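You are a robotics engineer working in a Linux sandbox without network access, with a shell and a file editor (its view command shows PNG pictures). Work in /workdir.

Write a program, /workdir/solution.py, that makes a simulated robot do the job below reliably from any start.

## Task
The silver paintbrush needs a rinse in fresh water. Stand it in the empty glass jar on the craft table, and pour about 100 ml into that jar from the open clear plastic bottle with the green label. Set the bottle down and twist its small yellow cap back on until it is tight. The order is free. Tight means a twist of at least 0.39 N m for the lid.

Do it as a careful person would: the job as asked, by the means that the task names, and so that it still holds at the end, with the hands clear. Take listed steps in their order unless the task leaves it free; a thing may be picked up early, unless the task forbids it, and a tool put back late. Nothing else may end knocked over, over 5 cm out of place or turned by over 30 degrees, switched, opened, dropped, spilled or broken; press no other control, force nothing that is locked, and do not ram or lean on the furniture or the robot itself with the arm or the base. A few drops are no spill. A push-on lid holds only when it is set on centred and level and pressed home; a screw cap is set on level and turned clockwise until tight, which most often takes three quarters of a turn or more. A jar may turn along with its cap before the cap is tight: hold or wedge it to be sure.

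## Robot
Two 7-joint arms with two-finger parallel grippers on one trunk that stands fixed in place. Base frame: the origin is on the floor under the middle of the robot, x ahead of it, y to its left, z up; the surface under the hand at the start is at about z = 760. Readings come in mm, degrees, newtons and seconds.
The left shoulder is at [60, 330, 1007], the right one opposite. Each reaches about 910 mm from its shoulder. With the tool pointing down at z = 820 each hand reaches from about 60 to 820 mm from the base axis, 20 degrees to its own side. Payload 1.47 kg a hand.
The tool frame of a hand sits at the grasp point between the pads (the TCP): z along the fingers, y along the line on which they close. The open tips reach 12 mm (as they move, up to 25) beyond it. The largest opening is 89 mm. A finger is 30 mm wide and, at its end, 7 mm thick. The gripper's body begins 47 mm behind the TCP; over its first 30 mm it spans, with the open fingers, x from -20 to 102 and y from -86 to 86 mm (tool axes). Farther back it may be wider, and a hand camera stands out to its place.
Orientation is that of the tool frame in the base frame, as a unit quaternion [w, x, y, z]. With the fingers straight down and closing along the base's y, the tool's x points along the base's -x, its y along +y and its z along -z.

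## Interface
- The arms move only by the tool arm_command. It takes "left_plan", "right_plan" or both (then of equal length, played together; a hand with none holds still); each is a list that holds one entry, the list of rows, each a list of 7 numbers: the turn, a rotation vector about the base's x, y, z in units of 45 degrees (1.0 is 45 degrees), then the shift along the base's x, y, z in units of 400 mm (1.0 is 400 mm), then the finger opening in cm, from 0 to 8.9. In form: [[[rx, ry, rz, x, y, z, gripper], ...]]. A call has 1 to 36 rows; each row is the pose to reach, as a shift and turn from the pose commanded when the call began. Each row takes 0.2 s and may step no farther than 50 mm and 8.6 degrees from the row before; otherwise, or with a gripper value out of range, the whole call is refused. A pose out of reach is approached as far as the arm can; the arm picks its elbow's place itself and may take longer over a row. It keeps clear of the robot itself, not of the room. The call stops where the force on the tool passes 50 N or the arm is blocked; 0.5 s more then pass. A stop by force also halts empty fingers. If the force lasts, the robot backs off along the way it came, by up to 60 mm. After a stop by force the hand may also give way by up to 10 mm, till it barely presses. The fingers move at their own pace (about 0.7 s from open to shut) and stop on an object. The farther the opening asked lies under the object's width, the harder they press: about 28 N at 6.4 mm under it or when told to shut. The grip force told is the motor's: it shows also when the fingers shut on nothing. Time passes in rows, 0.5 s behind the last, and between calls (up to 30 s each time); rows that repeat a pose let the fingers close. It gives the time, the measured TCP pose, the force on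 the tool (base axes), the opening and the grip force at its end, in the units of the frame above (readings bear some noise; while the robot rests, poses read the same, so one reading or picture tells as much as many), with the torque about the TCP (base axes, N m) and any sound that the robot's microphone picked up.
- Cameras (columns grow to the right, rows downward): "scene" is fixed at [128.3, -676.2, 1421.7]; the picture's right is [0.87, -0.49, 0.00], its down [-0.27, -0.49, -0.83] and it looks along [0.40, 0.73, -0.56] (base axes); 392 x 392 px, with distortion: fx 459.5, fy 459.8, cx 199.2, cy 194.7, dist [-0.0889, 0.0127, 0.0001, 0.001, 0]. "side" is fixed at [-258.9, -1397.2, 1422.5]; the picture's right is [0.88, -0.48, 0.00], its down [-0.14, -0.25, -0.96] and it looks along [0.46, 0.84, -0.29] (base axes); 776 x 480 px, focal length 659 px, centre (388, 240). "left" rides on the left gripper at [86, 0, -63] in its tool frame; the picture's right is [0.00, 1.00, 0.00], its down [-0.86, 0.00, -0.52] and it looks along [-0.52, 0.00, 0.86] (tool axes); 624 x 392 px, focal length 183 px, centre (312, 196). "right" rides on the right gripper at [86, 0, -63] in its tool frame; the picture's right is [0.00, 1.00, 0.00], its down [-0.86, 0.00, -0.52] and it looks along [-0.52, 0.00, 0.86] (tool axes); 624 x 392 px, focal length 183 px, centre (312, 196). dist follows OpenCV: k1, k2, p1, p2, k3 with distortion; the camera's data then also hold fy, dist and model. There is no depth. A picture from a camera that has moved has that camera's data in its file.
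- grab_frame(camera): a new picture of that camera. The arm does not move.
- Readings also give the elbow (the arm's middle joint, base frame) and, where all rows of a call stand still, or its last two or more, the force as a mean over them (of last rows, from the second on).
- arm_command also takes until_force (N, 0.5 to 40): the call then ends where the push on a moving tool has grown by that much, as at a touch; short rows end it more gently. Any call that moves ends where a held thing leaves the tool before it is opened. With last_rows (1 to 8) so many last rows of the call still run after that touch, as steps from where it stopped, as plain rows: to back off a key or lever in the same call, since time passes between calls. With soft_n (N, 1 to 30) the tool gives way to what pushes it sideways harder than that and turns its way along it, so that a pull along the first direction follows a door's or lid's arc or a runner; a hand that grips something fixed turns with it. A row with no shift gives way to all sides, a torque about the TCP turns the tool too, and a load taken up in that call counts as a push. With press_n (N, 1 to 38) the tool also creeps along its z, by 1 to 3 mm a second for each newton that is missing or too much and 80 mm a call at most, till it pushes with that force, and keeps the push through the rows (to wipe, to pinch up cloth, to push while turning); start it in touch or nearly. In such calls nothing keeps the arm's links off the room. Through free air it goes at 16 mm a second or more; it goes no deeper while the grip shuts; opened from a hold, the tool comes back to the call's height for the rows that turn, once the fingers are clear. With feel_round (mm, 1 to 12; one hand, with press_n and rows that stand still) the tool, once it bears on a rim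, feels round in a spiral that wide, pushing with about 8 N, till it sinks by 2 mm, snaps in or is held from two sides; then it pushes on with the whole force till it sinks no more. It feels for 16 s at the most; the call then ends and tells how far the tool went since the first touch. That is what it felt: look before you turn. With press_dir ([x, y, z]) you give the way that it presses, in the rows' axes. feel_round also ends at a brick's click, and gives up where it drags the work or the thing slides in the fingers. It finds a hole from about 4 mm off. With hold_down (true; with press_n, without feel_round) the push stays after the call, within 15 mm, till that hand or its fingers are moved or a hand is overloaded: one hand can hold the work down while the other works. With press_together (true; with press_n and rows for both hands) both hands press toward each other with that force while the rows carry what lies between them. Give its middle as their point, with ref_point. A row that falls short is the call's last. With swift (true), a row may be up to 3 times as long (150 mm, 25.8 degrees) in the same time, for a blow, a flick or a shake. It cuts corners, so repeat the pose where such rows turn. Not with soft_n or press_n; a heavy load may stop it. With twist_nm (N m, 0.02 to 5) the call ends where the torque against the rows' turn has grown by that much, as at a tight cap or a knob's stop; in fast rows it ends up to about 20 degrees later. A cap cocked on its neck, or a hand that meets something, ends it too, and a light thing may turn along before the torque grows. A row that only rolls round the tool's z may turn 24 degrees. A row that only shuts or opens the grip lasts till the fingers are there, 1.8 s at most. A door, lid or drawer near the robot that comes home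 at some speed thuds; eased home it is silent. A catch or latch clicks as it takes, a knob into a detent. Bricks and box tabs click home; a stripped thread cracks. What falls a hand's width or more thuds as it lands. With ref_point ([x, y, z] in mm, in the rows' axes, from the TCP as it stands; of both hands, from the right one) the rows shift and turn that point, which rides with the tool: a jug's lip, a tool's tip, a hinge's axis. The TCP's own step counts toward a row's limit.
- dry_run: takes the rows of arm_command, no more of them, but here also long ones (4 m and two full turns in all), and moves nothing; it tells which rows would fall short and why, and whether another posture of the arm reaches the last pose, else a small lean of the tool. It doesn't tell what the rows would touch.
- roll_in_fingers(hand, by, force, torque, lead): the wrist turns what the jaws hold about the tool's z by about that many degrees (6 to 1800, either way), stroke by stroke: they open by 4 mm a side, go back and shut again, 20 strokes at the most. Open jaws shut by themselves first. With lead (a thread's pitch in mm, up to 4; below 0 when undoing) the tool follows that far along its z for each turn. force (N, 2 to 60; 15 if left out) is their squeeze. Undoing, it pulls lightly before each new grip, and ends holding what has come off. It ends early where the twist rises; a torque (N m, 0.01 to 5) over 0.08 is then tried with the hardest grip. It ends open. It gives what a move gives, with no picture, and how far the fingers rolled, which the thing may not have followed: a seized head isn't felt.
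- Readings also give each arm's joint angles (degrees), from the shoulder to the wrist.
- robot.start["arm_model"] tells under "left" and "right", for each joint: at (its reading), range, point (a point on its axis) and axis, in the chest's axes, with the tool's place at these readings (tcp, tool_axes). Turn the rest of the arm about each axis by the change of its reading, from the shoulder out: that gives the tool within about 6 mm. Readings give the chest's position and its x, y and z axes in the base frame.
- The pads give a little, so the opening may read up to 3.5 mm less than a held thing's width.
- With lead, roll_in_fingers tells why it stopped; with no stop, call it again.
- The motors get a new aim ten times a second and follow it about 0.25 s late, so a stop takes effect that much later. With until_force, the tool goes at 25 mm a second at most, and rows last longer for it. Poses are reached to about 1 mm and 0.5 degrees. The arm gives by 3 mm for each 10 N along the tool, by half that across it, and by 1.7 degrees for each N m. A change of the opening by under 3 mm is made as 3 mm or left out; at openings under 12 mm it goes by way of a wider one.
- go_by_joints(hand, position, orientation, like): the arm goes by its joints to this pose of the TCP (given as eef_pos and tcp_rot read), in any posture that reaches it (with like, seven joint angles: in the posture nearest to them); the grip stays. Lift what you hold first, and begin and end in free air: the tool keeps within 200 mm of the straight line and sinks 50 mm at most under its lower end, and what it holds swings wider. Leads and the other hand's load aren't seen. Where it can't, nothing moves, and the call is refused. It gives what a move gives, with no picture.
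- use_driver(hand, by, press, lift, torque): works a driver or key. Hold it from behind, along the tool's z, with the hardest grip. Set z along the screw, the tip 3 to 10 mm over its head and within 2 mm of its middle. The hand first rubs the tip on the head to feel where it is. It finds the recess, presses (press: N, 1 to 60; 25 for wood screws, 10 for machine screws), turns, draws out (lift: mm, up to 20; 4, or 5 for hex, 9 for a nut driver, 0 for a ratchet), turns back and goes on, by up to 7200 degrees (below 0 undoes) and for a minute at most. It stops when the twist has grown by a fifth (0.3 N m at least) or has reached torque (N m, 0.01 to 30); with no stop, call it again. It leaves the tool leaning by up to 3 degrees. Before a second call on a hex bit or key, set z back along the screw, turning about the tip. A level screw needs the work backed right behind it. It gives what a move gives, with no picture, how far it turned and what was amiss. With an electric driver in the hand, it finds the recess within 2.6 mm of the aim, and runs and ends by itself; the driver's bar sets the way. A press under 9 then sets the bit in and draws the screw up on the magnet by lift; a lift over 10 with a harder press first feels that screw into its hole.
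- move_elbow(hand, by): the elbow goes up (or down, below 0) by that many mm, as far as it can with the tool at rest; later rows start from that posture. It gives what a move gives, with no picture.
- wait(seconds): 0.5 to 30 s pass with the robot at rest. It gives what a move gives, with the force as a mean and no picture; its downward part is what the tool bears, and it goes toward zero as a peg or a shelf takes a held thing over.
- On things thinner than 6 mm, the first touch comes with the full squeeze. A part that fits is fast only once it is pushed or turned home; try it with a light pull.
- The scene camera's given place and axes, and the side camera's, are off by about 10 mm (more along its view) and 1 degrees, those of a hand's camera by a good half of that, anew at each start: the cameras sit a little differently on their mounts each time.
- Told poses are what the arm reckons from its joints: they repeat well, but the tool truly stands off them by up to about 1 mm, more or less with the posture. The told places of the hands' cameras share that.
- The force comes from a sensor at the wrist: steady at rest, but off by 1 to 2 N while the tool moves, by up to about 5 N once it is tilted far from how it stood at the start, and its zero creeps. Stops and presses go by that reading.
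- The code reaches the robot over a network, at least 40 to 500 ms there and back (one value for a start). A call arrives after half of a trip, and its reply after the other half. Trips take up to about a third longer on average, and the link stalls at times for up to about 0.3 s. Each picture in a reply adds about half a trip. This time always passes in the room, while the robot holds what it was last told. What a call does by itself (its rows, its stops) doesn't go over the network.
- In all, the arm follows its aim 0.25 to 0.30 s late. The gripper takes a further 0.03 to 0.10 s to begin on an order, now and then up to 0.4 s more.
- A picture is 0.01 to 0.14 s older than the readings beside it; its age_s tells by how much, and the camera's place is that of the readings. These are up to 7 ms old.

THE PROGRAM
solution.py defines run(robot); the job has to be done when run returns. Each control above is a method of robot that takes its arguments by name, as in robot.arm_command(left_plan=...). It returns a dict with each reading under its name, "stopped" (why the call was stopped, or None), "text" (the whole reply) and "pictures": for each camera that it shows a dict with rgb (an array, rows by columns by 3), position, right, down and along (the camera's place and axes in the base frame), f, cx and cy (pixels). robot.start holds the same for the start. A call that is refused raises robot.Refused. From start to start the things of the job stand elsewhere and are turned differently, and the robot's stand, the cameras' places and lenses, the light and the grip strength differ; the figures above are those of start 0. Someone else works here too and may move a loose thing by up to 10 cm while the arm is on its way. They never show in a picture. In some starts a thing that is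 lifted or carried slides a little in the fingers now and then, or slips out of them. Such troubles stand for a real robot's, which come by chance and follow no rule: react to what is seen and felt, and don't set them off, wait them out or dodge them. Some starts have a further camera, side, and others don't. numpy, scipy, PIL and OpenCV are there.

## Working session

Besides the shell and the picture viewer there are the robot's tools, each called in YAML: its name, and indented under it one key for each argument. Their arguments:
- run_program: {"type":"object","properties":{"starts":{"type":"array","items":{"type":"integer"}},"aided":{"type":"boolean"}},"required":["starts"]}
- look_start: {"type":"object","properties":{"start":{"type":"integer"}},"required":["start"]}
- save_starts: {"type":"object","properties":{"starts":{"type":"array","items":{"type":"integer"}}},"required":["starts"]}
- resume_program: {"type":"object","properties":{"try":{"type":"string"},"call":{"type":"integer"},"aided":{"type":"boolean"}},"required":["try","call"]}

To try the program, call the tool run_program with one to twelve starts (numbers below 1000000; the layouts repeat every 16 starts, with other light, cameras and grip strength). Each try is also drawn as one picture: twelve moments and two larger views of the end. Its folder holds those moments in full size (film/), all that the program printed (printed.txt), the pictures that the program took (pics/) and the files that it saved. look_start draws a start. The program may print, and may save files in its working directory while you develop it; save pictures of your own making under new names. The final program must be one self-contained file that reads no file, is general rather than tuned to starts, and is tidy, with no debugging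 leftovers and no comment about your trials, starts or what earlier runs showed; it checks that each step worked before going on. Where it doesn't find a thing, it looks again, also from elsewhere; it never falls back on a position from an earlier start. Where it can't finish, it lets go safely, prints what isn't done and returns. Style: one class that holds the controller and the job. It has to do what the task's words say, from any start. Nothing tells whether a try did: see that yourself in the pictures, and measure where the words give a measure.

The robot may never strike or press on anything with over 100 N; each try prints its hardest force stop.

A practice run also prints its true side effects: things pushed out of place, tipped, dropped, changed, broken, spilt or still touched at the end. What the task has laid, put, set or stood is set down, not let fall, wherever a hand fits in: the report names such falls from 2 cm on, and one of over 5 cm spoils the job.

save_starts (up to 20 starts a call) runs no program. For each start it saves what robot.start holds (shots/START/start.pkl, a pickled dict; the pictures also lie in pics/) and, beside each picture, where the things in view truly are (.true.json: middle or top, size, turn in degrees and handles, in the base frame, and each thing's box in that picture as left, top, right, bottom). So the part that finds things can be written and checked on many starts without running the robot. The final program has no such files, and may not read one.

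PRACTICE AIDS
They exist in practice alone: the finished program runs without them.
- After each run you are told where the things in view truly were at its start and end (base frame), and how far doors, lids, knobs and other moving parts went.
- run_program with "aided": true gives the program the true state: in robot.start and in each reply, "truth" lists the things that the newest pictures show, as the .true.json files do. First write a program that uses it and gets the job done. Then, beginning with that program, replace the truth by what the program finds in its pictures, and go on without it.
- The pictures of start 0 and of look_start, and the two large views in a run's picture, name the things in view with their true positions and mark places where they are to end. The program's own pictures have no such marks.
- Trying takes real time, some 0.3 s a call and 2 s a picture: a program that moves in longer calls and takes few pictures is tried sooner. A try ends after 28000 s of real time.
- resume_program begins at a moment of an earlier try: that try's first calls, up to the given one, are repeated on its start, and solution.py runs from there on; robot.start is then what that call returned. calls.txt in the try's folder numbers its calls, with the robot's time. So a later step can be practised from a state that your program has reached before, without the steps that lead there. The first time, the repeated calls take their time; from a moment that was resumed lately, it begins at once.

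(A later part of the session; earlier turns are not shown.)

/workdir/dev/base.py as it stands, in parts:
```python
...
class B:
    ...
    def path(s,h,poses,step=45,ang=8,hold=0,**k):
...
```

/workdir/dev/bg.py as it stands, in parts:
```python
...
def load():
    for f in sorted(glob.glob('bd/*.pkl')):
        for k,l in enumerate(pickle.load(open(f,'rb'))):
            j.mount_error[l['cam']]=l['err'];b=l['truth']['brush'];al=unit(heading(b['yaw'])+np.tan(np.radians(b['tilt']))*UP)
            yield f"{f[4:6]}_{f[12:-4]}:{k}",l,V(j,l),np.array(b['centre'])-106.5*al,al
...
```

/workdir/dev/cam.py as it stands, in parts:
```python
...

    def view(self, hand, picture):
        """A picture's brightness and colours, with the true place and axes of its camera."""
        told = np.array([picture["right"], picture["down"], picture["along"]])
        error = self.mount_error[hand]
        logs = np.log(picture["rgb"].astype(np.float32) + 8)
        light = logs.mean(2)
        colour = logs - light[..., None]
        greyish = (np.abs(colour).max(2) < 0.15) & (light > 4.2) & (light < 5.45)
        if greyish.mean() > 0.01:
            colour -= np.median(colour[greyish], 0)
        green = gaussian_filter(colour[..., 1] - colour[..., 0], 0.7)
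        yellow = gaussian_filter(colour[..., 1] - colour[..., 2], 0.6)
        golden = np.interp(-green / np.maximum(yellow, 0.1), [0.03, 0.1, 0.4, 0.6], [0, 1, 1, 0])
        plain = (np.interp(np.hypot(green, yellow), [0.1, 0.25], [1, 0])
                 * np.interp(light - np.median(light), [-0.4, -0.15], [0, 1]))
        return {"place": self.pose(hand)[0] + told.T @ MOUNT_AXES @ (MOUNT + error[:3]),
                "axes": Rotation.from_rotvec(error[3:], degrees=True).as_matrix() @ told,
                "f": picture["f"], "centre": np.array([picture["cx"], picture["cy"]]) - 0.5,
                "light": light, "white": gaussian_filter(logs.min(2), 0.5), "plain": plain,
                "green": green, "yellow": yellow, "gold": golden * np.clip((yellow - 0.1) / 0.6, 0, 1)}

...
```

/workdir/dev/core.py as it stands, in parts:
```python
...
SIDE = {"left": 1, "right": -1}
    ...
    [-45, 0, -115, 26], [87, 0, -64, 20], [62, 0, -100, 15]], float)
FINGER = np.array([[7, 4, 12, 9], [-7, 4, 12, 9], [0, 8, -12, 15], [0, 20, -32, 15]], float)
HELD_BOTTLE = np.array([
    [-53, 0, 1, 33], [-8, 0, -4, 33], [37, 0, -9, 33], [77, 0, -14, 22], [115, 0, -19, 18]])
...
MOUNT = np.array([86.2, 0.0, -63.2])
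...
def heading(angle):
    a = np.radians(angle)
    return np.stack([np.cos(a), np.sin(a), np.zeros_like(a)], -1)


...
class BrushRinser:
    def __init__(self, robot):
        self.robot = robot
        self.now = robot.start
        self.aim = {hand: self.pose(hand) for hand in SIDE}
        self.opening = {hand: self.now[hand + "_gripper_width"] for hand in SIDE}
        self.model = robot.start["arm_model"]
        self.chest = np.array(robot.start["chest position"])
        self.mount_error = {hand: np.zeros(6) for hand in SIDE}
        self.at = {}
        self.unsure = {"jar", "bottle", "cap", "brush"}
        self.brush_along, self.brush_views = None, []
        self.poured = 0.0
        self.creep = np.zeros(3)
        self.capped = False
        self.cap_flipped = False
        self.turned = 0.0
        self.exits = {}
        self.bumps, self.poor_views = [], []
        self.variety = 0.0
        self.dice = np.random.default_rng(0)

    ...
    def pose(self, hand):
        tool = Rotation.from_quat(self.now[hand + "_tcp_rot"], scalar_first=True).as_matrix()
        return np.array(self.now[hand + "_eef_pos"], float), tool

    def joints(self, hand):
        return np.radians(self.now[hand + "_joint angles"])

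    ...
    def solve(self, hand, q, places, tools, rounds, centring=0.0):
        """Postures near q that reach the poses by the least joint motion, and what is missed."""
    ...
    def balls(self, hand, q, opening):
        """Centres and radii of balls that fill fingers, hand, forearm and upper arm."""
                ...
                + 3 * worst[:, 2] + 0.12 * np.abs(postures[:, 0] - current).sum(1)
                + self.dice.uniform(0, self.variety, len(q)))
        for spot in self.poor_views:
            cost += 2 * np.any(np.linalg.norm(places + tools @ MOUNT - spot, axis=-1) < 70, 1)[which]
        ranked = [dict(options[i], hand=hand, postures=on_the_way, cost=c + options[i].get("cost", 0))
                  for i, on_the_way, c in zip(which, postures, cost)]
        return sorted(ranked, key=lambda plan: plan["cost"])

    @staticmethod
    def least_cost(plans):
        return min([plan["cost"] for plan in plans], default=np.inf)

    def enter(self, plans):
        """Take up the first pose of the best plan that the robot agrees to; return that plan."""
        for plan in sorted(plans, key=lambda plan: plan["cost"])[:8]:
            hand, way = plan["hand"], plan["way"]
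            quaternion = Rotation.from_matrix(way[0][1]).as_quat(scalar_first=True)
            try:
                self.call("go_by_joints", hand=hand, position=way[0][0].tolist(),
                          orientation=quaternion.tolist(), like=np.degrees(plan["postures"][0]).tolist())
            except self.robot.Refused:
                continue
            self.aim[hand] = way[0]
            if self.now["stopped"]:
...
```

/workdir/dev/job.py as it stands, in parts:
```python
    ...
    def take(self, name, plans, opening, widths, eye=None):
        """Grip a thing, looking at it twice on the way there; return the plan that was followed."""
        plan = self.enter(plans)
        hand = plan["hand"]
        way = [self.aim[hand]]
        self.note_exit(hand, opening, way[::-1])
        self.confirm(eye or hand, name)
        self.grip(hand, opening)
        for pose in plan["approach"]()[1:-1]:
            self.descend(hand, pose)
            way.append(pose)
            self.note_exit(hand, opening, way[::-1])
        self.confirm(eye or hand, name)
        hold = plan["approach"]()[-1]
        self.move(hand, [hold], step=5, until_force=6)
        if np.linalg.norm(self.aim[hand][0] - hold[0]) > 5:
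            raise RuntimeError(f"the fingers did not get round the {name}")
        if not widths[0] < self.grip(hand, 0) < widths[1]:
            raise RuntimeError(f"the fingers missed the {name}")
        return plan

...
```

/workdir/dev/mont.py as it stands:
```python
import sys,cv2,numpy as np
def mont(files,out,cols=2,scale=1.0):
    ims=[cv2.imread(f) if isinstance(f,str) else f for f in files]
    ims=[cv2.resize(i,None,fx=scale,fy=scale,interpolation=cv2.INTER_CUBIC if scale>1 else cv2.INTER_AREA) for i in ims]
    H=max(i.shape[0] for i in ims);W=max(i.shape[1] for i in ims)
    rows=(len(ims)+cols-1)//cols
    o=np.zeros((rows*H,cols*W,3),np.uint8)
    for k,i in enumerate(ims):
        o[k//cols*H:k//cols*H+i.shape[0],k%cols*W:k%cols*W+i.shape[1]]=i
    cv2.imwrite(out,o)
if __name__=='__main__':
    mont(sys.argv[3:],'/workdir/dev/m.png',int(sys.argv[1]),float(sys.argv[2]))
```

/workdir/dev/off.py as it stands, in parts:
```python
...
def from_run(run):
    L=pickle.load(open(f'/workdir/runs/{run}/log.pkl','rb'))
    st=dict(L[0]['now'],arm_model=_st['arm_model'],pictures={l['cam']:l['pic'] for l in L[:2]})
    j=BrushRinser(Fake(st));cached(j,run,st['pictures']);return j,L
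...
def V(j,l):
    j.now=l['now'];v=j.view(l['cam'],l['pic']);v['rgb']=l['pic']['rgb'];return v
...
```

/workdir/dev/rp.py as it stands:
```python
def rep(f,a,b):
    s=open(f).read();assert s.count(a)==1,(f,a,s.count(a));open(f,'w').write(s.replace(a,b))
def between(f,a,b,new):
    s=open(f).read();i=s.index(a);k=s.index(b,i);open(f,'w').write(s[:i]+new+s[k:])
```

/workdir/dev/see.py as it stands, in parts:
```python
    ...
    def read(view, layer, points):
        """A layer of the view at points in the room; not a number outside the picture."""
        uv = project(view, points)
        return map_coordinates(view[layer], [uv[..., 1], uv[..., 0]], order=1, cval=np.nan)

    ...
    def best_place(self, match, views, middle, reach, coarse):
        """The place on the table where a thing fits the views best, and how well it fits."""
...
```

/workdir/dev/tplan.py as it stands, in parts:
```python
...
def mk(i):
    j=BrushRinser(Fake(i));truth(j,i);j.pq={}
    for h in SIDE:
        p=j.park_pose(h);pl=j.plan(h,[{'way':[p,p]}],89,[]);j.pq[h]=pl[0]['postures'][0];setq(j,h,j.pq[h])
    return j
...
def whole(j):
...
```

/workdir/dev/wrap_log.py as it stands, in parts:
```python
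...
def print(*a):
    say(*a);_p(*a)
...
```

save_starts:
  starts: [260,261,262,263,264,265,266,267,268,269,270,271,272,273,274,275,276,277,278,279]

```text
shots/260: start.pkl, pics/000_scene.true.json, pics/000_right.true.json, pics/000_left.true.json, pics/000_side.true.json
shots/261: start.pkl, pics/000_scene.true.json, pics/000_right.true.json, pics/000_left.true.json, pics/000_side.true.json
shots/262: start.pkl, pics/000_scene.true.json, pics/000_right.true.json, pics/000_left.true.json, pics/000_side.true.json
shots/263: start.pkl, pics/000_scene.true.json, pics/000_right.true.json, pics/000_left.true.json, pics/000_side.true.json
shots/264: start.pkl, pics/000_scene.true.json, pics/000_right.true.json, pics/000_left.true.json, pics/000_side.true.json
shots/265: start.pkl, pics/000_scene.true.json, pics/000_right.true.json, pics/000_left.true.json, pics/000_side.true.json
shots/266: start.pkl, pics/000_scene.true.json, pics/000_right.true.json, pics/000_left.true.json, pics/000_side.true.json
shots/267: start.pkl, pics/000_scene.true.json, pics/000_right.true.json, pics/000_left.true.json, pics/000_side.true.json
shots/268: start.pkl, pics/000_scene.true.json, pics/000_right.true.json, pics/000_left.true.json, pics/000_side.true.json
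shots/269: start.pkl, pics/000_scene.true.json, pics/000_right.true.json, pics/000_left.true.json, pics/000_side.true.json
shots/270: start.pkl, pics/000_scene.true.json, pics/000_right.true.json, pics/000_left.true.json, pics/000_side.true.json
shots/271: start.pkl, pics/000_scene.true.json, pics/000_right.true.json, pics/000_left.true.json, pics/000_side.true.json
shots/272: start.pkl, pics/000_scene.true.json, pics/000_right.true.json, pics/000_left.true.json, pics/000_side.true.json
shots/273: start.pkl, pics/000_scene.true.json, pics/000_right.true.json, pics/000_left.true.json, pics/000_side.true.json
shots/274: start.pkl, pics/000_scene.true.json, pics/000_right.true.json, pics/000_left.true.json, pics/000_side.true.json
shots/275: start.pkl, pics/000_scene.true.json, pics/000_right.true.json, pics/000_left.true.json, pics/000_side.true.json
shots/276: start.pkl, pics/000_scene.true.json, pics/000_right.true.json, pics/000_left.true.json, pics/000_side.true.json
shots/277: start.pkl, pics/000_scene.true.json, pics/000_right.true.json, pics/000_left.true.json, pics/000_side.true.json
shots/278: start.pkl, pics/000_scene.true.json, pics/000_right.true.json, pics/000_left.true.json, pics/000_side.true.json
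shots/279: start.pkl, pics/000_scene.true.json, pics/000_right.true.json, pics/000_left.true.json, pics/000_side.true.json
```

save_starts:
  starts: [280,281,282,283,284,285,286,287,288,289,290,291,292,293,294,295,296,297,298,299]

```text
shots/280: start.pkl, pics/000_scene.true.json, pics/000_right.true.json, pics/000_left.true.json, pics/000_side.true.json
shots/281: start.pkl, pics/000_scene.true.json, pics/000_right.true.json, pics/000_left.true.json, pics/000_side.true.json
shots/282: start.pkl, pics/000_scene.true.json, pics/000_right.true.json, pics/000_left.true.json, pics/000_side.true.json
shots/283: start.pkl, pics/000_scene.true.json, pics/000_right.true.json, pics/000_left.true.json, pics/000_side.true.json
shots/284: start.pkl, pics/000_scene.true.json, pics/000_right.true.json, pics/000_left.true.json, pics/000_side.true.json
shots/285: start.pkl, pics/000_scene.true.json, pics/000_right.true.json, pics/000_left.true.json, pics/000_side.true.json
shots/286: start.pkl, pics/000_scene.true.json, pics/000_right.true.json, pics/000_left.true.json, pics/000_side.true.json
shots/287: start.pkl, pics/000_scene.true.json, pics/000_right.true.json, pics/000_left.true.json, pics/000_side.true.json
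shots/288: start.pkl, pics/000_scene.true.json, pics/000_right.true.json, pics/000_left.true.json, pics/000_side.true.json
shots/289: start.pkl, pics/000_scene.true.json, pics/000_right.true.json, pics/000_left.true.json, pics/000_side.true.json
shots/290: start.pkl, pics/000_scene.true.json, pics/000_right.true.json, pics/000_left.true.json, pics/000_side.true.json
shots/291: start.pkl, pics/000_scene.true.json, pics/000_right.true.json, pics/000_left.true.json, pics/000_side.true.json
shots/292: start.pkl, pics/000_scene.true.json, pics/000_right.true.json, pics/000_left.true.json, pics/000_side.true.json
shots/293: start.pkl, pics/000_scene.true.json, pics/000_right.true.json, pics/000_left.true.json, pics/000_side.true.json
shots/294: start.pkl, pics/000_scene.true.json, pics/000_right.true.json, pics/000_left.true.json, pics/000_side.true.json
shots/295: start.pkl, pics/000_scene.true.json, pics/000_right.true.json, pics/000_left.true.json, pics/000_side.true.json
shots/296: start.pkl, pics/000_scene.true.json, pics/000_right.true.json, pics/000_left.true.json, pics/000_side.true.json
shots/297: start.pkl, pics/000_scene.true.json, pics/000_right.true.json, pics/000_left.true.json, pics/000_side.true.json
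shots/298: start.pkl, pics/000_scene.true.json, pics/000_right.true.json, pics/000_left.true.json, pics/000_side.true.json
shots/299: start.pkl, pics/000_scene.true.json, pics/000_right.true.json, pics/000_left.true.json, pics/000_side.true.json
```

```bash
cd /workdir/dev; cat > q.py <<'E'
import pickle,glob,os,numpy as np,cv2
from mont import mont
R=[]
for d in sorted(glob.glob('/workdir/shots/*'),key=lambda d:int(os.path.basename(d))):
    st=pickle.load(open(d+'/start.pkl','rb'))
    for h in('left','right'):
        im=st['pictures'][h]['rgb'];lg=np.log(im.astype(np.float32)+8);li=lg.mean(2);c=np.median((lg-li[...,None]).reshape(-1,3),0)
        g=im.mean(2).astype(np.float32);n=np.median(np.abs(cv2.Laplacian(li,cv2.CV_32F)))
        s=np.percentile(np.abs(cv2.Sobel(cv2.GaussianBlur(g,(0,0),0.5),cv2.CV_32F,1,0)),99.5)/np.percentile(np.abs(cv2.Sobel(cv2.GaussianBlur(g,(0,0),2),cv2.CV_32F,1,0)),99.5)
        sat=np.percentile(np.abs(lg-li[...,None]-c).max(2),97)
        R.append((os.path.basename(d),h,c[0]-c[2],c[1],np.median(li),n,s,sat,(im.max(2)>=254).mean()))
A=np.array([r[2:] for r in R]);np.set_printoptions(precision=3,suppress=True);ims=[]
for k,n in enumerate('warm green light noise sharp sat clip'.split()):
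    o=np.argsort(A[:,k]);print(n,np.percentile(A[:,k],[0,2,10,50,90,98,100]),[R[i][0]+R[i][1][0] for i in o[:3]],[R[i][0]+R[i][1][0] for i in o[-3:]])
    for i in {'warm':[o[0],o[-1]],'green':[],'light':[o[0],o[-1]],'noise':[o[-1]],'sharp':[o[0],o[-1]],'sat':[o[0],o[-1]],'clip':[]}[n]:
        im=pickle.load(open(f'/workdir/shots/{R[i][0]}/start.pkl','rb'))['pictures'][R[i][1]]['rgb'][:280,100:524,::-1].copy();cv2.putText(im,f'{n} {R[i][0]}{R[i][1][0]}',(4,14),0,0.5,(0,0,255),1);ims.append(im)
mont(ims,'m.png',3,1)
E
python q.py
```

```text
warm [-0.13  -0.098 -0.032  0.039  0.12   0.17   0.199] ['257r', '262r', '287r'] ['271r', '261l', '30l']
green [-0.034 -0.029 -0.023 -0.013 -0.002  0.004  0.016] ['208l', '13r', '205l'] ['264l', '274r', '243l']
light [4.477 4.724 4.82  4.962 5.095 5.166 5.235] ['273l', '200r', '270l'] ['262r', '232r', '254r']
noise [0.012 0.014 0.016 0.024 0.041 0.048 0.051] ['255r', '242l', '278r'] ['289r', '1r', '220l']
sharp [1.665 1.705 1.818 2.082 2.364 2.482 2.551] ['8l', '285l', '288r'] ['234l', '19l', '228l']
sat [0.227 0.241 0.263 0.301 0.326 0.336 0.346] ['254r', '262l', '221r'] ['256r', '248r', '286l']
clip [0.    0.    0.    0.016 0.062 0.096 0.114] ['296l', '20l', '29r'] ['254r', '261l', '243r']
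```

View /workdir/dev/m.png

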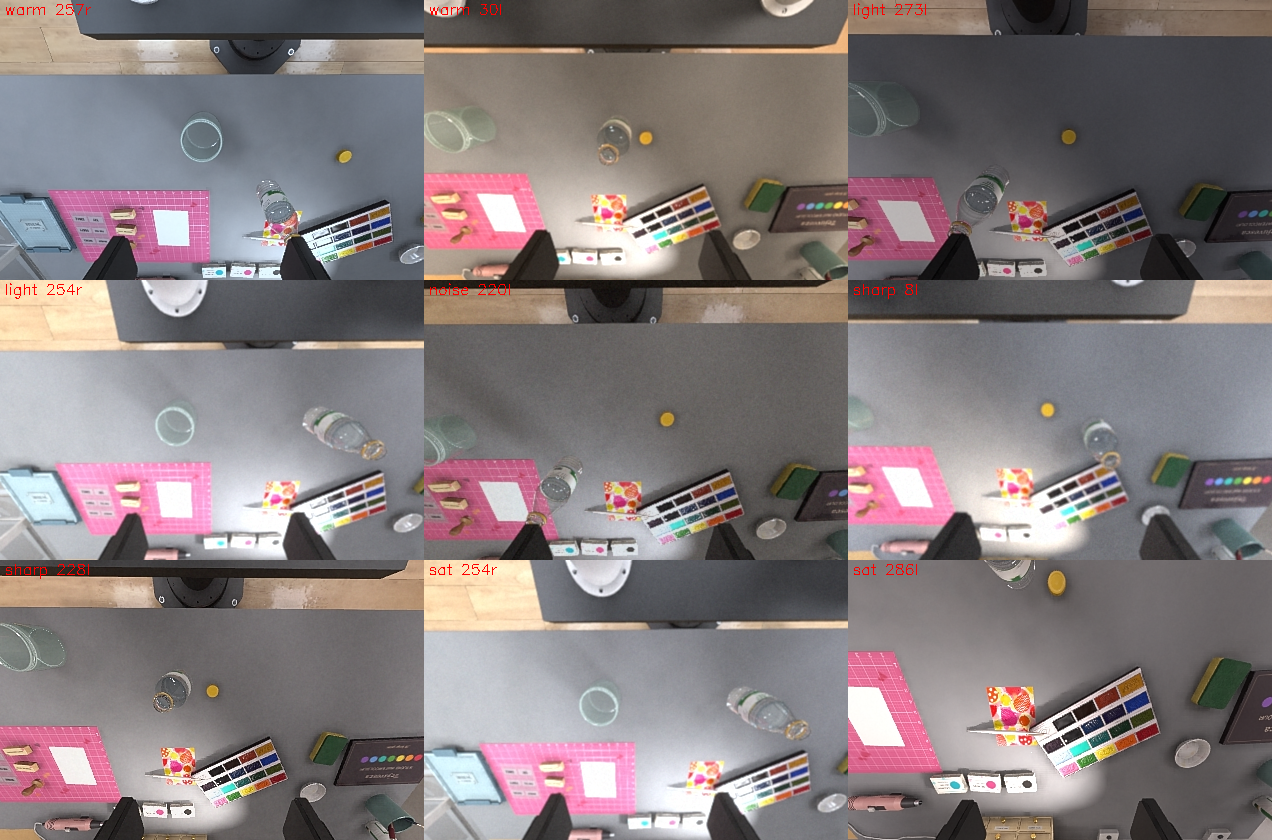

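```bash
cd /workdir/dev; cat > e.py <<'E'
from rp import *
rep('core.py','''        self.mount_error = {hand: np.zeros(6) for hand in SIDE}
''','''        self.mount_error = {hand: np.zeros(6) for hand in SIDE}
        self.cast = {hand: self.colour_cast(robot.start["pictures"][hand]) for hand in SIDE}
''')
rep('cam.py','''    def view(self, hand, picture):
''','''    @staticmethod
    def colour_cast(picture):
        """The tint that a camera gives to the table and the walls, which are grey."""
        logs = np.log(picture["rgb"].reshape(-1, 3).astype(np.float32) + 8)
        return np.median(logs - logs.mean(1, keepdims=True), 0)

    def view(self, hand, picture):
''')
rep('cam.py','''        logs = np.log(picture["rgb"].astype(np.float32) + 8)
        light = logs.mean(2)
''','''        logs = np.log(picture["rgb"].astype(np.float32) + 8) - self.cast[hand]
        light = logs.mean(2)
''')
E
grep -q colour_cast cam.py || python e.py
cat > wb2.py <<'E'
from off import *
for run in ('026_start131','018_start38'):
    j,L=from_run(run);o=[]
    for i,l in enumerate(L[:70]):
        if 'jar' in l['at'] and ('watch_jar' in l['tag'] or 'survey' in l['tag']):
            j.at=l['at'];v=V(j,l);p,f=j.best_place(j.match_jar,[v],j.at['jar'],125,8)
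            o.append(f"{i}{l['cam'][0]}{l['tag'][0]}:{f[0]:.2f}/{np.linalg.norm(p-j.at['jar']):.0f}")
    print(run,j.cast,' '.join(o))
E
python wb2.py; cat ev5.py | head -30
```

```text
026_start131 {'left': array([ 0.27, -0.05, -0.22], dtype=float32), 'right': array([ 0.02,  0.  , -0.02], dtype=float32)} 8lc:0.63/3 10ls:0.51/2 11ls:0.29/9 12ls:0.44/4 13ls:0.39/5 14ls:0.10/131 16rs:0.71/3 21lc:0.65/5 23ls:0.24/5 24ls:0.44/6 25ls:0.39/2 26ls:0.10/133 28rs:0.83/1 33lc:0.64/5 35ls:0.36/5 36ls:0.21/81 37ls:0.39/9 38ls:0.09/131 40rs:0.67/2 45lc:0.54/7 47ls:0.28/11 48ls:0.44/4 49ls:0.39/5 50ls:0.06/134 52rs:0.72/1 61lc:0.74/6 63ls:0.21/88 64ls:0.35/5 65ls:0.40/2 66ls:0.06/131 68rs:0.66/6
018_start38 {'left': array([ 0.06, -0.01, -0.05], dtype=float32), 'right': array([ 0.15, -0.03, -0.12], dtype=float32)} 2ls:0.19/5 3rs:0.27/0 4ls:0.11/110 9lc:0.74/2 10lc:0.78/2 48ls:0.14/6 51rs:0.23/3 54lc:0.87/1 55lc:0.74/3
from off import *
def score(j,v,hand,xs,arc,zs=np.arange(30,106,1.5)):
    place,tool=j.pose(hand)
    frame = tool @ axes(heading(0) - 0.12 * UP, UP).T
    middles = np.array(list(product(xs, range(-6, 7, 2), zs)))
    arc = heading(arc)
    on, *off = (j.read(v, "gold", place + (middles[:, None] + radius * arc + rise * UP) @ frame.T) for radius, rise in ((15.5, 0), (19, -5), (11, 6)))
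    s=np.nan_to_num(on - np.maximum(*off)).mean(1);return round(float(s.max()),2),middles[s.argmax()]
neg=[]
for run in RUNS:
    j,L=from_run(run)
    for i,l in enumerate(L):
        if l['tag'] not in('bottle in hand','bottle_has_slid<bring'):continue
        v=V(j,l);h=l['cam'];p,R=j.pose(h);d=(R@axes(heading(0)-.12*UP,UP).T).T@(np.array(l['truth']['bottle']['centre'])-p)
        a=score(j,v,h,range(-23,14,2),np.arange(90,271,12));b=score(j,v,h,range(-41,24,2),np.arange(90,271,12));c=score(j,v,h,range(-41,24,2),np.arange(0,360,12))
        g=v['gold'][:,170:455];area=int((g>0.6).sum())
        if d[2]<12:print(run,i,d.round(),a,b,c,area)
        else:neg.append([a[0],b[0],c[0],area,d[2]])
neg=np.array(neg);print(len(neg),np.percentile(neg,[0,50,90,97,100],axis=0))
```

```bash
cd /workdir/runs; awk '/STEP pour/{c++} c>=1 && c<=4' 026_start128/out.txt | grep -vE "dry" | cut -c1-200 | head -64
```

```text
== STEP pour 15.1
11 go_ r 26.2 [441.8, -123.9, 1091.9] F [1.4, 1.8, 0.3] w 88.8  
   LOOK 2 right confirm<take
     fit bottle [417.6 -45. ] [72.] err 
14 arm r 28.8 [442.6, -124.4, 1091.7] F [1.3, 1.9, 0.3] w 88.8  
15 arm r 35.3 [432.3, -100.0, 957.5] F [1.2, 1.9, 0.4] w 88.8  
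   LOOK 3 right confirm<take
     fit bottle [421.6 -47.2] [126.] err 
17 arm r 42.0 [421.6, -49.7, 857.8] F [0.9, 2.1, 0.9] w 88.8 stopped in row 25 (right hand): the force on the tool changed by as much as was asked; the 
! pour 17 42.0 the fingers did not get round the bottle ['take']
18 arm r 43.2 [422.0, -50.0, 857.7] F [1.3, 2.4, 1.3] w 88.8  
19 arm r 46.8 [442.2, -124.8, 1091.9] F [1.4, 1.8, 0.3] w 88.8  
20 go_ r 49.4 [309.7, -420.3, 1149.6] F [0.3, 0.3, 0.6] w 88.8  
22 arm r 51.2 [309.6, -420.3, 1149.6] F [0.4, 0.5, 0.6] w 88.8  
== STEP pour 51.2
23 go_ r 62.1 [441.8, -124.2, 1092.1] F [1.6, 2.2, 0.5] w 88.8  
   LOOK 4 right confirm<take
     fit bottle [418.2 -46. ] [70.] err 
26 arm r 64.8 [441.9, -124.5, 1092.2] F [1.6, 1.9, 0.2] w 88.8  
27 arm r 71.3 [432.3, -101.0, 957.4] F [1.5, 2.1, 0.3] w 88.8  
   LOOK 5 right confirm<take
     fit bottle [421.2 -47.4] [124.] err 
29 arm r 78.0 [421.5, -50.3, 857.4] F [1.6, 2.2, 0.4] w 88.8 stopped in row 25 (right hand): the force on the tool changed by as much as was asked; the 
! pour 29 78.0 the fingers did not get round the bottle ['take']
30 arm r 79.2 [421.6, -50.4, 857.5] F [1.7, 2.3, 1.0] w 88.8  
31 arm r 82.8 [442.4, -125.0, 1092.3] F [1.5, 1.8, 0.2] w 88.8  
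32 go_ r 85.3 [309.9, -419.9, 1150.1] F [0.4, 0.6, 0.7] w 88.8  
34 arm r 87.1 [310.1, -419.9, 1150.1] F [0.3, 0.5, 0.6] w 88.8  
== STEP pour 87.1
35 go_ r 98.0 [441.9, -124.1, 1092.1] F [1.8, 1.9, 0.4] w 88.8  
   LOOK 6 right confirm<take
     fit bottle [418.8 -45.8] [70.] err 
38 arm r 100.6 [441.8, -124.3, 1092.1] F [1.5, 1.8, 0.4] w 88.8  
39 arm r 107.2 [432.9, -100.5, 957.1] F [1.5, 1.9, 0.5] w 88.8  
   LOOK 7 right confirm<take
     fit bottle [421.2 -46.6] [126.] err 
41 arm r 114.1 [421.5, -49.0, 857.4] F [1.5, 2.0, 0.4] w 88.8 stopped in row 26 (right hand): the force on the tool changed by as much as was asked; the 
! pour 41 114.1 the fingers did not get round the bottle ['take']
42 arm r 115.3 [421.6, -49.0, 857.5] F [1.6, 2.1, 0.3] w 88.8  
43 arm r 118.9 [441.7, -125.8, 1092.5] F [1.6, 1.9, 0.3] w 88.8  
44 go_ r 121.5 [310.0, -420.1, 1150.3] F [0.4, 0.7, 0.6] w 88.8  
46 arm r 123.2 [310.1, -420.0, 1150.3] F [0.6, 0.6, 0.7] w 88.8  
== STEP pour 123.2
47 go_ l 134.4 [461.6, 22.8, 1091.5] F [-0.1, -1.8, 1.5] w 88.8  
   LOOK 8 left confirm<take
     fit bottle [422.2 -47. ] [104.] err 
50 arm l 136.9 [461.4, 23.0, 1091.8] F [0.0, -1.7, 1.5] w 88.8  
51 arm l 143.4 [450.4, 1.8, 956.9] F [0.2, -1.6, 1.7] w 88.8  
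   LOOK 9 left confirm<take
     fit bottle [421.2 -46.6] [122.] err 
53 arm l 150.7 [418.6, -50.9, 841.8] F [0.0, -1.7, 2.1] w 88.8  
54 arm l 152.9 [418.9, -50.6, 842.2] F [0.5, -2.0, 2.0] w 58.8  
55 arm l 155.5 [418.3, -51.0, 1016.8] F [0.1, -2.0, -1.5] w 58.8  
   LOOK 10 left check_bottle<bring
57 arm l 158.1 [371.4, -108.7, 1016.9] F [0.9, -0.6, -1.7] w 58.8  
   LOOK 11 left check_bottle<bring
59 go_ r 163.7 [401.4, -210.6, 1049.6] F [1.3, 2.3, -0.2] w 88.8  
   LOOK 12 right confirm<watch_jar
     fit jar [ 325.1 -156.1] [88.] err 
62 arm r 174.8 [400.6, -210.4, 828.7] F [1.4, 2.3, -0.3] w 88.8  
   LOOK 13 right confirm<watch_jar
     fit jar [ 320.9 -154.9] [68.] err 
64 arm l 176.8 [368.5, -107.7, 1016.8] F [0.7, -1.4, -1.3] w 58.8  
65 arm l 178.4 [376.3, -98.9, 970.9] F [0.4, -0.6, -1.9] w 58.8  
```

```bash
cd /workdir/runs/026_start128; ls film pics | head -40 | tr '\n' ' '; cd /workdir/dev; cat > c128.py <<'E'
from off import *
j,L=from_run('026_start128')
l=L[3];j.now=l['now'];j.at=l['at'];h='right'
p,R=j.pose(h);goal=np.array([421.6,-49.7,857.8]);q=j.joints(h)[None]
for k in np.linspace(0,1,20):q,m=j.solve(h,q,(p+(goal-p)*k)[None],R[None],3)
c,r=j.balls(h,q,89);print(np.degrees(q))
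for a,b in zip(c[0],r):print(a.round(),b,'table',round(a[2]-760-b),'jar',round(np.hypot(max(np.linalg.norm(a[:2]-j.at['jar'][:2])-44,0),max(a[2]-861,0))-b)) if a[2]-b<900 and b>20 else 0
import json
for f in glob.glob('/workdir/shots/0/pics/*scene.true.json')+glob.glob('/workdir/shots/0/pics/*right.true.json'):
    for o in json.load(open(f))['things']:
        if o['centre'][1]<-200:print(o['name'],o['centre'],o.get('size'))
E
python c128.py | awk '!s[$0]++'; python - <<'E'
import cv2,glob
from mont import mont
F=sorted(glob.glob('/workdir/runs/026_start128/film/*.png'))[1:5]
ims=[cv2.imread(f) for f in F]
for im,f in zip(ims,F):cv2.putText(im,f[-12:],(4,14),0,0.5,(0,0,255),1)
mont([cv2.resize(i,None,fx=1.5,fy=1.5) for i in ims[:2]],'m.png',2,1)
E
```

```text
film: 00_0s.png 01_35s.png 02_62s.png 03_98s.png 04_134s.png 05_164s.png 06_216s.png 07_254s.png 08_325s.png 09_404s.png 10_496s.png 11_582s.png  pics: 000_left.json 000_left.png 000_right.json 000_right.png 000_scene.json 000_scene.png 000_side.json 000_side.png 016_right.json 016_right.png 020_right.json 020_right.png 032_right.json 032_right.png 036_right.json 036_right.png 048_right.json 048_right.png 052_right.json 052_right.png 064_left.json 064_left.png 068_left.json 068_left.png 073_left.json [[ 114.42  -83.43 -107.82  134.21    4.28   36.9  -109.91]]
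[ 475. -109.  866.] 24.0 table 82 jar 91
[ 405. -128.  866.] 24.0 table 82 jar 19
[ 440. -119.  866.] 26.0 table 80 jar 53
[ 470. -145.  870.] 36.0 table 74 jar 67
[ 427. -156.  870.] 36.0 table 74 jar 24
[ 458. -184.  874.] 43.0 table 71 jar 51
[ 467. -218.  878.] 45.0 table 73 jar 68
[ 476. -253.  883.] 48.0 table 75 jar 90
[ 486. -289.  887.] 50.0 table 77 jar 118
[ 453. -165.  827.] 26.0 table 41 jar 59
[ 418. -300.  922.] 52.0 table 110 jar 90
[ 400. -312.  866.] 47.0 table 59 jar 82
[ 381. -361.  882.] 48.0 table 74 jar 121
[ 367. -407.  913.] 50.0 table 103 jar 166
[ 311. -547.  933.] 54.0 table 119 jar 300
[ 212. -582.  940.] 55.0 table 125 jar 348Traceback (most recent call last):
  File "/workdir/dev/c128.py", line 11, in <module>
    if o['centre'][1]<-200:print(o['name'],o['centre'],o.get('size'))
       ~^^^^^^^^^^
KeyError: 'centre'
```

View /workdir/dev/m.png

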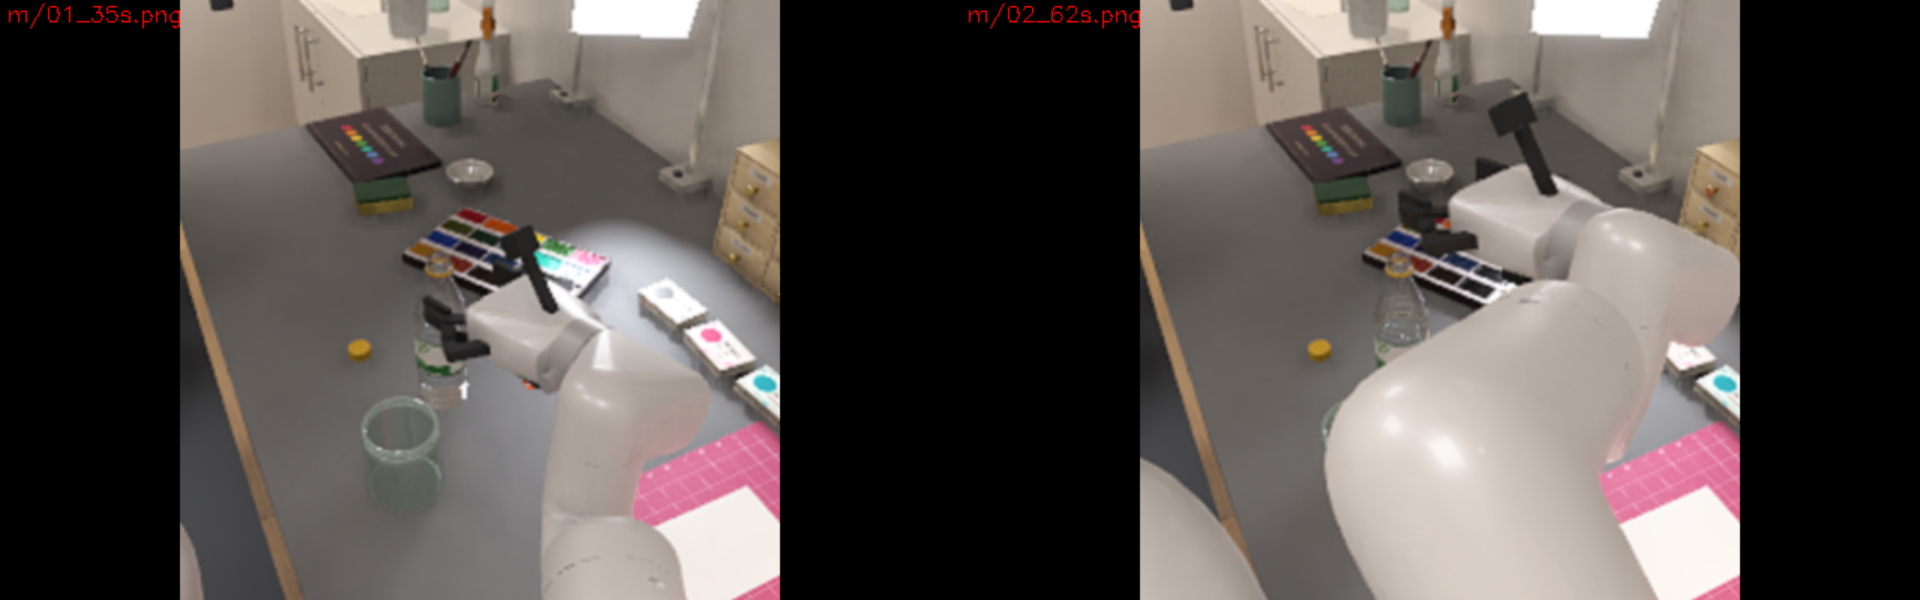

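```bash
cd /workdir/dev; cat tplan.py; cat > mv.py <<'E'
import glob,re,numpy as np,pickle
for f in sorted(glob.glob('/workdir/runs/0[12]*/out.txt')):
    P=[];
    for l in open(f):
        if l.startswith('! pour') and 'the jar is not' in l:P.append(1)
    if not P:continue
    L=pickle.load(open(f[:-7]+'log.pkl','rb'));A=[l['at'] for l in L if 'jar' in l['at'] and 'bottle' in l['at'] and 'cap' in l['at']]
    if not A:continue
    a,b=A[0],A[-1];d=b['jar']-a['jar']
    if np.linalg.norm(d)>30:print(f[14:-8],a['jar'][:2].round(),b['jar'][:2].round(),round(np.linalg.norm(d)),'to bottle',round(np.linalg.norm(b['jar']-a['bottle'])),'cap',round(np.linalg.norm(b['jar']-a['cap'])))
E
python mv.py
```

```text
import sys,pickle,json,glob,time,numpy as np
import os
exec(open(os.environ['SRC']).read().split('import pickle, traceback')[0] if 'SRC' in os.environ else ''.join(open(f'/workdir/dev/{n}.py').read() for n in ('core','cam','see','job')))
np.set_printoptions(precision=0,suppress=True,linewidth=200)
class Fake:
    def __init__(s,i): s.start=pickle.load(open(f'/workdir/shots/{i}/start.pkl','rb'))
def truth(j,i):
    T={}
    for f in glob.glob(f'/workdir/shots/{i}/pics/*.true.json'):
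        for o in json.load(open(f))['things']:T[o['name']]=o
    j.at={k:np.r_[T[n]['centre'][:2],760.] for k,n in (('jar','rinsing jar'),('bottle','water bottle'),('cap','lid')) if n in T}
    b=T['round paintbrush'];t=np.radians(9);d=heading(b['yaw'])*np.cos(t)+UP*np.sin(t)
    j.at['brush']=np.array(b['centre'])-106.5*d+2*UP;j.brush_along=d
def setq(j,h,q,o=89): j.now=dict(j.now);j.now[h+'_joint angles']=np.degrees(q);j.opening[h]=o
def mk(i):
    j=BrushRinser(Fake(i));truth(j,i);j.pq={}
    for h in SIDE:
        p=j.park_pose(h);pl=j.plan(h,[{'way':[p,p]}],89,[]);j.pq[h]=pl[0]['postures'][0];setq(j,h,j.pq[h])
    return j
def reset(j):
    for h in SIDE:setq(j,h,j.pq[h])
best=lambda P:min(P,key=lambda p:p['cost']) if P else None
def sh(P,*keys):
    p=best(P);return f"{p['hand'][0]}{len(P)}/{p['cost']:.1f}{[p[k] for k in keys] or ''}" if p else 'NONE'
def whole(j):
    out=[];P=j.pour_plans();out+=['POUR',sh(P)]
    if P:p=best(P);setq(j,p['hand'],p['postures'][4],0);W=j.watch_plans(p,["jar"]);out+=['W',sh(W)]
    reset(j);tw=[plan for hand in SIDE for plan in j.twist_plans(hand)[:1] if j.hold_plans(OTHER[hand], plan)]
    C=j.cap_plans(j.at['bottle']+253*UP,[t['hand'] for t in tw]);out+=['| CAP',len(tw),sh(C,'lean')]
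    if C:
        c=best(C);h=c['hand'];setq(j,h,c['postures'][-1],0);H=j.hold_plans(OTHER[h],[t for t in tw if t['hand']==h][0]);out+=['HOLD',sh(H)]
        if H:setq(j,OTHER[h],H[0]['postures'][-1],0);j.opening[h]=50;out+=['TW',sh(j.twist_plans(h))]
    reset(j);B=j.watchable(j.brush_plans('left')+j.brush_plans('right'),list(SOLIDS));out+=['| BRUSH',sh(B)]
    if B:b=best(B);setq(j,b['hand'],b['postures'][6],0);out+=['W',sh(j.watch_plans(b,list(SOLIDS)))]
    reset(j);return out
if __name__=='__main__':
    for i in range(int(sys.argv[1]),16,2):
        t=time.time();j=mk(i);print(i,*whole(j),round(time.time()-t),flush=True)
016_start0 [ 324. -157.] [ 297. -182.] 37 to bottle 183 cap 256
016_start18 [320. -25.] [252.  34.] 90 to bottle 202 cap 132
016_start9 [257. -63.] [321. -51.] 65 to bottle 236 cap 222
017_start22 [ 262. -340.] [ 228. -294.] 57 to bottle 308 cap 384
018_start27 [321.  46.] [342. -28.] 77 to bottle 215 cap 159
018_start37 [ 356. -421.] [ 305. -504.] 98 to bottle 586 cap 575
018_start39 [ 347. -199.] [ 339. -276.] 77 to bottle 272 cap 400
020_start43 [321.  46.] [294. 108.] 68 to bottle 319 cap 107
021_start51 [ 401. -385.] [ 345. -316.] 90 to bottle 246 cap 386
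021_start58 [ 366. -316.] [ 327. -381.] 76 to bottle 359 cap 548
023_start62 [ 318. -340.] [ 303. -387.] 49 to bottle 390 cap 459
024_start103 [ 349. -197.] [ 397. -135.] 79 to bottle 121 cap 255
024_start104 [ 358. -323.] [ 351. -233.] 91 to bottle 524 cap 402
024_start106 [ 364. -312.] [ 292. -279.] 79 to bottle 254 cap 455
025_start110 [ 319. -339.] [ 380. -346.] 61 to bottle 354 cap 416
025_start111 [326.  71.] [258.  11.] 91 to bottle 286 cap 184
025_start112 [ 326. -155.] [ 270. -182.] 62 to bottle 204 cap 266
025_start114 [323. -28.] [249. -62.] 81 to bottle 292 cap 209
025_start119 [ 349. -198.] [ 408. -169.] 65 to bottle 154 cap 289
026_start125 [ 334. -322.] [ 392. -333.] 59 to bottle 317 cap 406
026_start130 [322. -28.] [380.  47.] 95 to bottle 177 cap 79
```

```bash
cd /workdir/dev; cat > e.py <<'E'
from rp import *
rep('core.py','''FINGER = np.array([[7, 4, 12, 9], [-7, 4, 12, 9], [0, 8, -12, 15], [0, 20, -32, 15]], float)
''','''FINGER = np.array([[7, 4, 12, 9], [-7, 4, 12, 9], [0, 8, -12, 15], [0, 20, -32, 15],
                   [0, 29, -55, 14], [0, 17, -78, 14]], float)
''')
E
python e.py; cat > mc.py <<'E'
from tplan import *
import os
def cases():
    rng=np.random.default_rng(int(os.environ.get('SEED',1)))
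    for i in range(16):
        j=mk(i);home=j.at['jar'].copy()
        for k in range(12):
            p=home+rng.uniform(58,100)*heading(30*k+rng.uniform(0,30))
            db,dc=(np.linalg.norm(p-j.at[n]) for n in('bottle','cap'))
            if db<85 or dc<68:continue
            j.at['jar']=p;yield i,k,j,db,dc
if __name__=='__main__':
    for n,(i,k,j,db,dc) in enumerate(cases()):
        if n%2==int(sys.argv[1]):
            t=time.time();print(i,k,j.at['jar'][:2],round(db),round(dc),*whole(j),round(time.time()-t),flush=True)
E
export OMP_NUM_THREADS=1 OPENBLAS_NUM_THREADS=1; (python tplan.py 0 > a0.txt & python tplan.py 1 > a1.txt; wait); cat a0.txt a1.txt | sort -n; nohup python mc.py 0 > b0.txt 2>&1 &
cd /workdir/dev; OMP_NUM_THREADS=1 OPENBLAS_NUM_THREADS=1 nohup python mc.py 1 > b1.txt 2>&1 &
```

```text
0 POUR r4/11.0 W l626/8.3 | CAP 2 r1621/0.8[0] HOLD l26/0.8 TW r95/0.6 | BRUSH r4/11.5 W l26/10.4 33
1 POUR r4/11.2 W l591/8.4 | CAP 2 r1484/0.9[0] HOLD l24/0.8 TW r76/0.6 | BRUSH r4/11.9 W l106/9.8 29
2 POUR r4/11.4 W l472/8.3 | CAP 2 l765/2.7[0] HOLD r10/0.9 TW l68/0.5 | BRUSH r4/10.1 W l179/8.8 32
3 POUR r4/12.2 W l333/8.6 | CAP 2 l1828/0.8[0] HOLD r4/1.2 TW l74/0.4 | BRUSH r4/12.1 W l97/11.0 35
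4 POUR r4/11.3 W l483/8.6 | CAP 2 l623/4.3[12] HOLD r12/0.9 TW l93/0.6 | BRUSH r4/10.4 W l104/9.2 29
5 POUR r4/12.2 W l318/8.8 | CAP 2 l1583/0.8[0] HOLD r17/0.9 TW l77/0.4 | BRUSH r4/11.9 W l131/10.8 31
6 POUR r4/11.4 W l459/8.7 | CAP 2 l1228/1.6[0] HOLD r12/0.8 TW l75/0.5 | BRUSH r4/10.4 W l73/9.2 31
7 POUR r4/11.1 W l608/8.3 | CAP 2 l1364/0.8[0] HOLD r6/0.9 TW l86/0.7 | BRUSH r4/10.5 W l130/9.2 29
8 POUR r4/11.8 W l384/8.7 | CAP 1 l782/0.9[0] HOLD r19/0.9 TW l72/0.7 | BRUSH r4/13.6 W l19/12.6 29
9 POUR l4/11.4 W r485/8.5 | CAP 2 r1243/0.9[0] HOLD l19/1.2 TW r59/0.7 | BRUSH l4/12.3 W r274/8.8 27
10 POUR r4/11.4 W l527/8.6 | CAP 2 l1547/0.6[0] HOLD r9/2.4 TW l91/0.5 | BRUSH r4/10.6 W l37/9.4 31
11 POUR l4/11.2 W r586/8.3 | CAP 1 r380/1.2[0] HOLD l11/1.0 TW r76/0.5 | BRUSH r4/10.9 W l217/8.7 26
12 POUR r4/12.3 W l437/8.8 | CAP 2 r1234/1.0[0] HOLD l21/0.9 TW r64/0.6 | BRUSH r4/12.1 W l224/9.6 25
13 POUR r4/11.4 W l495/8.6 | CAP 2 l1638/0.7[0] HOLD r9/0.9 TW l93/0.5 | BRUSH r4/10.4 W l53/9.2 27
14 POUR r4/11.3 W l468/8.6 | CAP 2 l310/5.4[24] HOLD r13/0.9 TW l83/0.7 | BRUSH r4/10.4 W l54/9.3 29
15 POUR l4/11.1 W r595/8.3 | CAP 2 r531/1.7[0] HOLD l7/0.9 TW r77/0.5 | BRUSH l4/11.3 W r257/8.6 27
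```

```bash
cd /workdir/dev; cat > e.py <<'E'
from rp import *
for f in('core.py','see.py'):
    s=open(f).read().replace('poor_views','poor_spots');open(f,'w').write(s)
rep('job.py','''        if np.linalg.norm(self.aim[hand][0] - hold[0]) > 5:
            raise RuntimeError(f"the fingers did not get round the {name}")
''','''        if np.linalg.norm(self.aim[hand][0] - hold[0]) > 5:
            self.poor_spots.append(hold[0] + hold[1] @ MOUNT)
            raise RuntimeError(f"the fingers did not get round the {name}")
''')
E
python e.py; sleep 560; cat b0.txt b1.txt | wc -l; grep -h NONE b0.txt b1.txt
```

```text
46
```

```bash
cd /workdir/dev; while pgrep -f mc.py >/dev/null; do sleep 10; done; cat b0.txt b1.txt | wc -l; grep -h NONE b0.txt b1.txt | sort -n
```

```text
Still running in the background as job /tmp/bash_jobs.1000/ea808d2dfbcd (pid 11929).
```

```bash
kill -- -$(cat /tmp/bash_jobs.1000/ea808d2dfbcd/pid); cd /workdir/dev; sleep 570; cat b0.txt b1.txt | wc -l; grep -h NONE b0.txt b1.txt | sort -n
```

```text
140
```

```bash
cd /workdir/dev; for i in $(seq 57); do ps aux | grep -q "[p]ython mc" || break; sleep 10; done; cat b0.txt b1.txt | wc -l; grep -h NONE b0.txt b1.txt | sort -n
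```

```text
140
```

```bash
cd /workdir/dev; ps aux | grep "mc.py" | head; tail -n 3 b0.txt b1.txt; python - <<'E'
import re
for l in open('b0.txt').readlines()+open('b1.txt').readlines():
    c=[float(x) for x in re.findall(r'/([\d.]+)',l)]
    if len(c)==7 and(c[0]>14.5 or c[2]>4 or c[3]>4 or c[5]>15):print(l.strip())
E
```

```text
agent    12250  0.0  0.0   4320  2648 ?        S    22:42   0:00 grep mc.py
==> b0.txt <==
11 8 [285. -23.] 271 183 POUR r4/11.3 W l497/8.4 | CAP 1 r770/0.9[0] HOLD l17/1.0 TW r60/0.6 | BRUSH r4/10.9 W l295/8.7 27
11 10 [369.  11.] 204 113 POUR r4/11.1 W l539/8.3 | CAP 1 r472/1.1[0] HOLD l10/1.0 TW r76/0.5 | BRUSH r4/10.9 W l223/8.7 28
12 0 [ 511. -291.] 222 474 POUR r4/12.8 W l150/9.2 | CAP 2 r1234/1.0[0] HOLD l21/0.9 TW r64/0.6 | BRUSH r4/12.0 W l142/9.7 25

==> b1.txt <==
11 9 [348. -34.] 208 163 POUR r4/11.1 W l577/8.3 | CAP 1 r711/0.9[0] HOLD l17/1.0 TW r60/0.6 | BRUSH r4/10.8 W l250/8.6 28
11 11 [412.  42.] 186 79 POUR r4/11.1 W l476/8.3 | CAP 1 r174/3.4[12] HOLD l4/2.4 TW r73/0.5 | BRUSH r4/10.8 W l236/8.6 28
12 1 [ 486. -289.] 222 467 POUR r4/12.8 W l75/9.2 | CAP 2 r1234/1.0[0] HOLD l21/0.9 TW r64/0.6 | BRUSH r4/11.7 W l85/9.4 26
0 2 [345. -88.] 86 158 POUR l4/12.6 W r462/8.4 | CAP 1 r784/0.8[0] HOLD l4/5.7 TW r95/0.6 | BRUSH r4/13.7 W l136/8.7 31
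4 0 [ 365. -297.] 285 368 POUR r4/11.4 W l517/8.6 | CAP 2 l623/4.3[12] HOLD r7/1.4 TW l93/0.6 | BRUSH r4/10.5 W l60/9.3 27
4 2 [ 331. -235.] 228 313 POUR r4/11.1 W l568/8.4 | CAP 2 l623/4.3[12] HOLD r10/0.9 TW l93/0.6 | BRUSH r4/10.4 W l139/9.2 27
4 4 [ 247. -247.] 270 352 POUR l4/11.4 W r218/8.4 | CAP 2 l623/4.3[12] HOLD r16/0.8 TW l93/0.6 | BRUSH r4/10.8 W l235/9.2 27
4 6 [ 207. -330.] 361 444 POUR l4/11.4 W r143/8.4 | CAP 2 l623/4.3[12] HOLD r18/0.8 TW l93/0.6 | BRUSH r4/11.2 W l147/9.4 26
4 8 [ 297. -385.] 382 467 POUR r4/11.3 W l354/8.6 | CAP 2 l623/4.3[12] HOLD r18/0.8 TW l93/0.6 | BRUSH r4/10.5 W l169/9.3 26
4 10 [ 356. -371.] 360 443 POUR r4/11.5 W l397/8.6 | CAP 2 l623/4.3[12] HOLD r16/0.9 TW l93/0.6 | BRUSH r4/13.1 W l103/11.9 27
7 0 [ 408. -165.] 149 285 POUR l4/11.3 W r346/8.3 | CAP 2 l1364/0.8[0] HOLD r1/7.0 TW l86/0.5 | BRUSH r4/10.6 W l126/9.2 28
2 1 [373.  42.] 181 82 POUR l4/11.7 W r624/8.4 | CAP 2 r31/5.8[0] HOLD l2/1.6 TW r76/0.9 | BRUSH r4/10.0 W l170/9.0 31
4 1 [ 352. -259.] 248 332 POUR r4/11.2 W l563/8.5 | CAP 2 l623/4.3[12] HOLD r7/0.9 TW l93/0.6 | BRUSH r4/10.4 W l89/9.2 26
4 3 [ 275. -228.] 239 323 POUR r4/11.1 W l533/8.3 | CAP 2 l623/4.3[12] HOLD r14/0.8 TW l93/0.6 | BRUSH r4/10.5 W l154/9.3 26
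4 5 [ 232. -284.] 309 392 POUR l4/11.3 W r195/8.4 | CAP 2 l623/4.3[12] HOLD r16/0.8 TW l93/0.6 | BRUSH r4/10.8 W l226/9.3 25
4 7 [ 248. -354.] 366 450 POUR r4/11.5 W l434/8.7 | CAP 2 l623/4.3[12] HOLD r20/0.8 TW l93/0.6 | BRUSH r4/11.2 W l131/9.6 26
4 9 [ 312. -404.] 398 482 POUR r4/11.5 W l346/8.6 | CAP 2 l623/4.3[12] HOLD r18/0.9 TW l93/0.6 | BRUSH r4/12.2 W l150/11.0 26
4 11 [ 388. -341.] 329 411 POUR r4/11.8 W l372/8.7 | CAP 2 l623/4.3[12] HOLD r16/1.2 TW l93/0.6 | BRUSH r4/12.3 W l104/11.1 26
7 3 [ 331. -127.] 144 256 POUR r4/11.1 W l639/8.3 | CAP 2 l1364/0.8[0] HOLD r1/5.3 TW l86/0.7 | BRUSH r4/11.7 W l205/10.4 29
```

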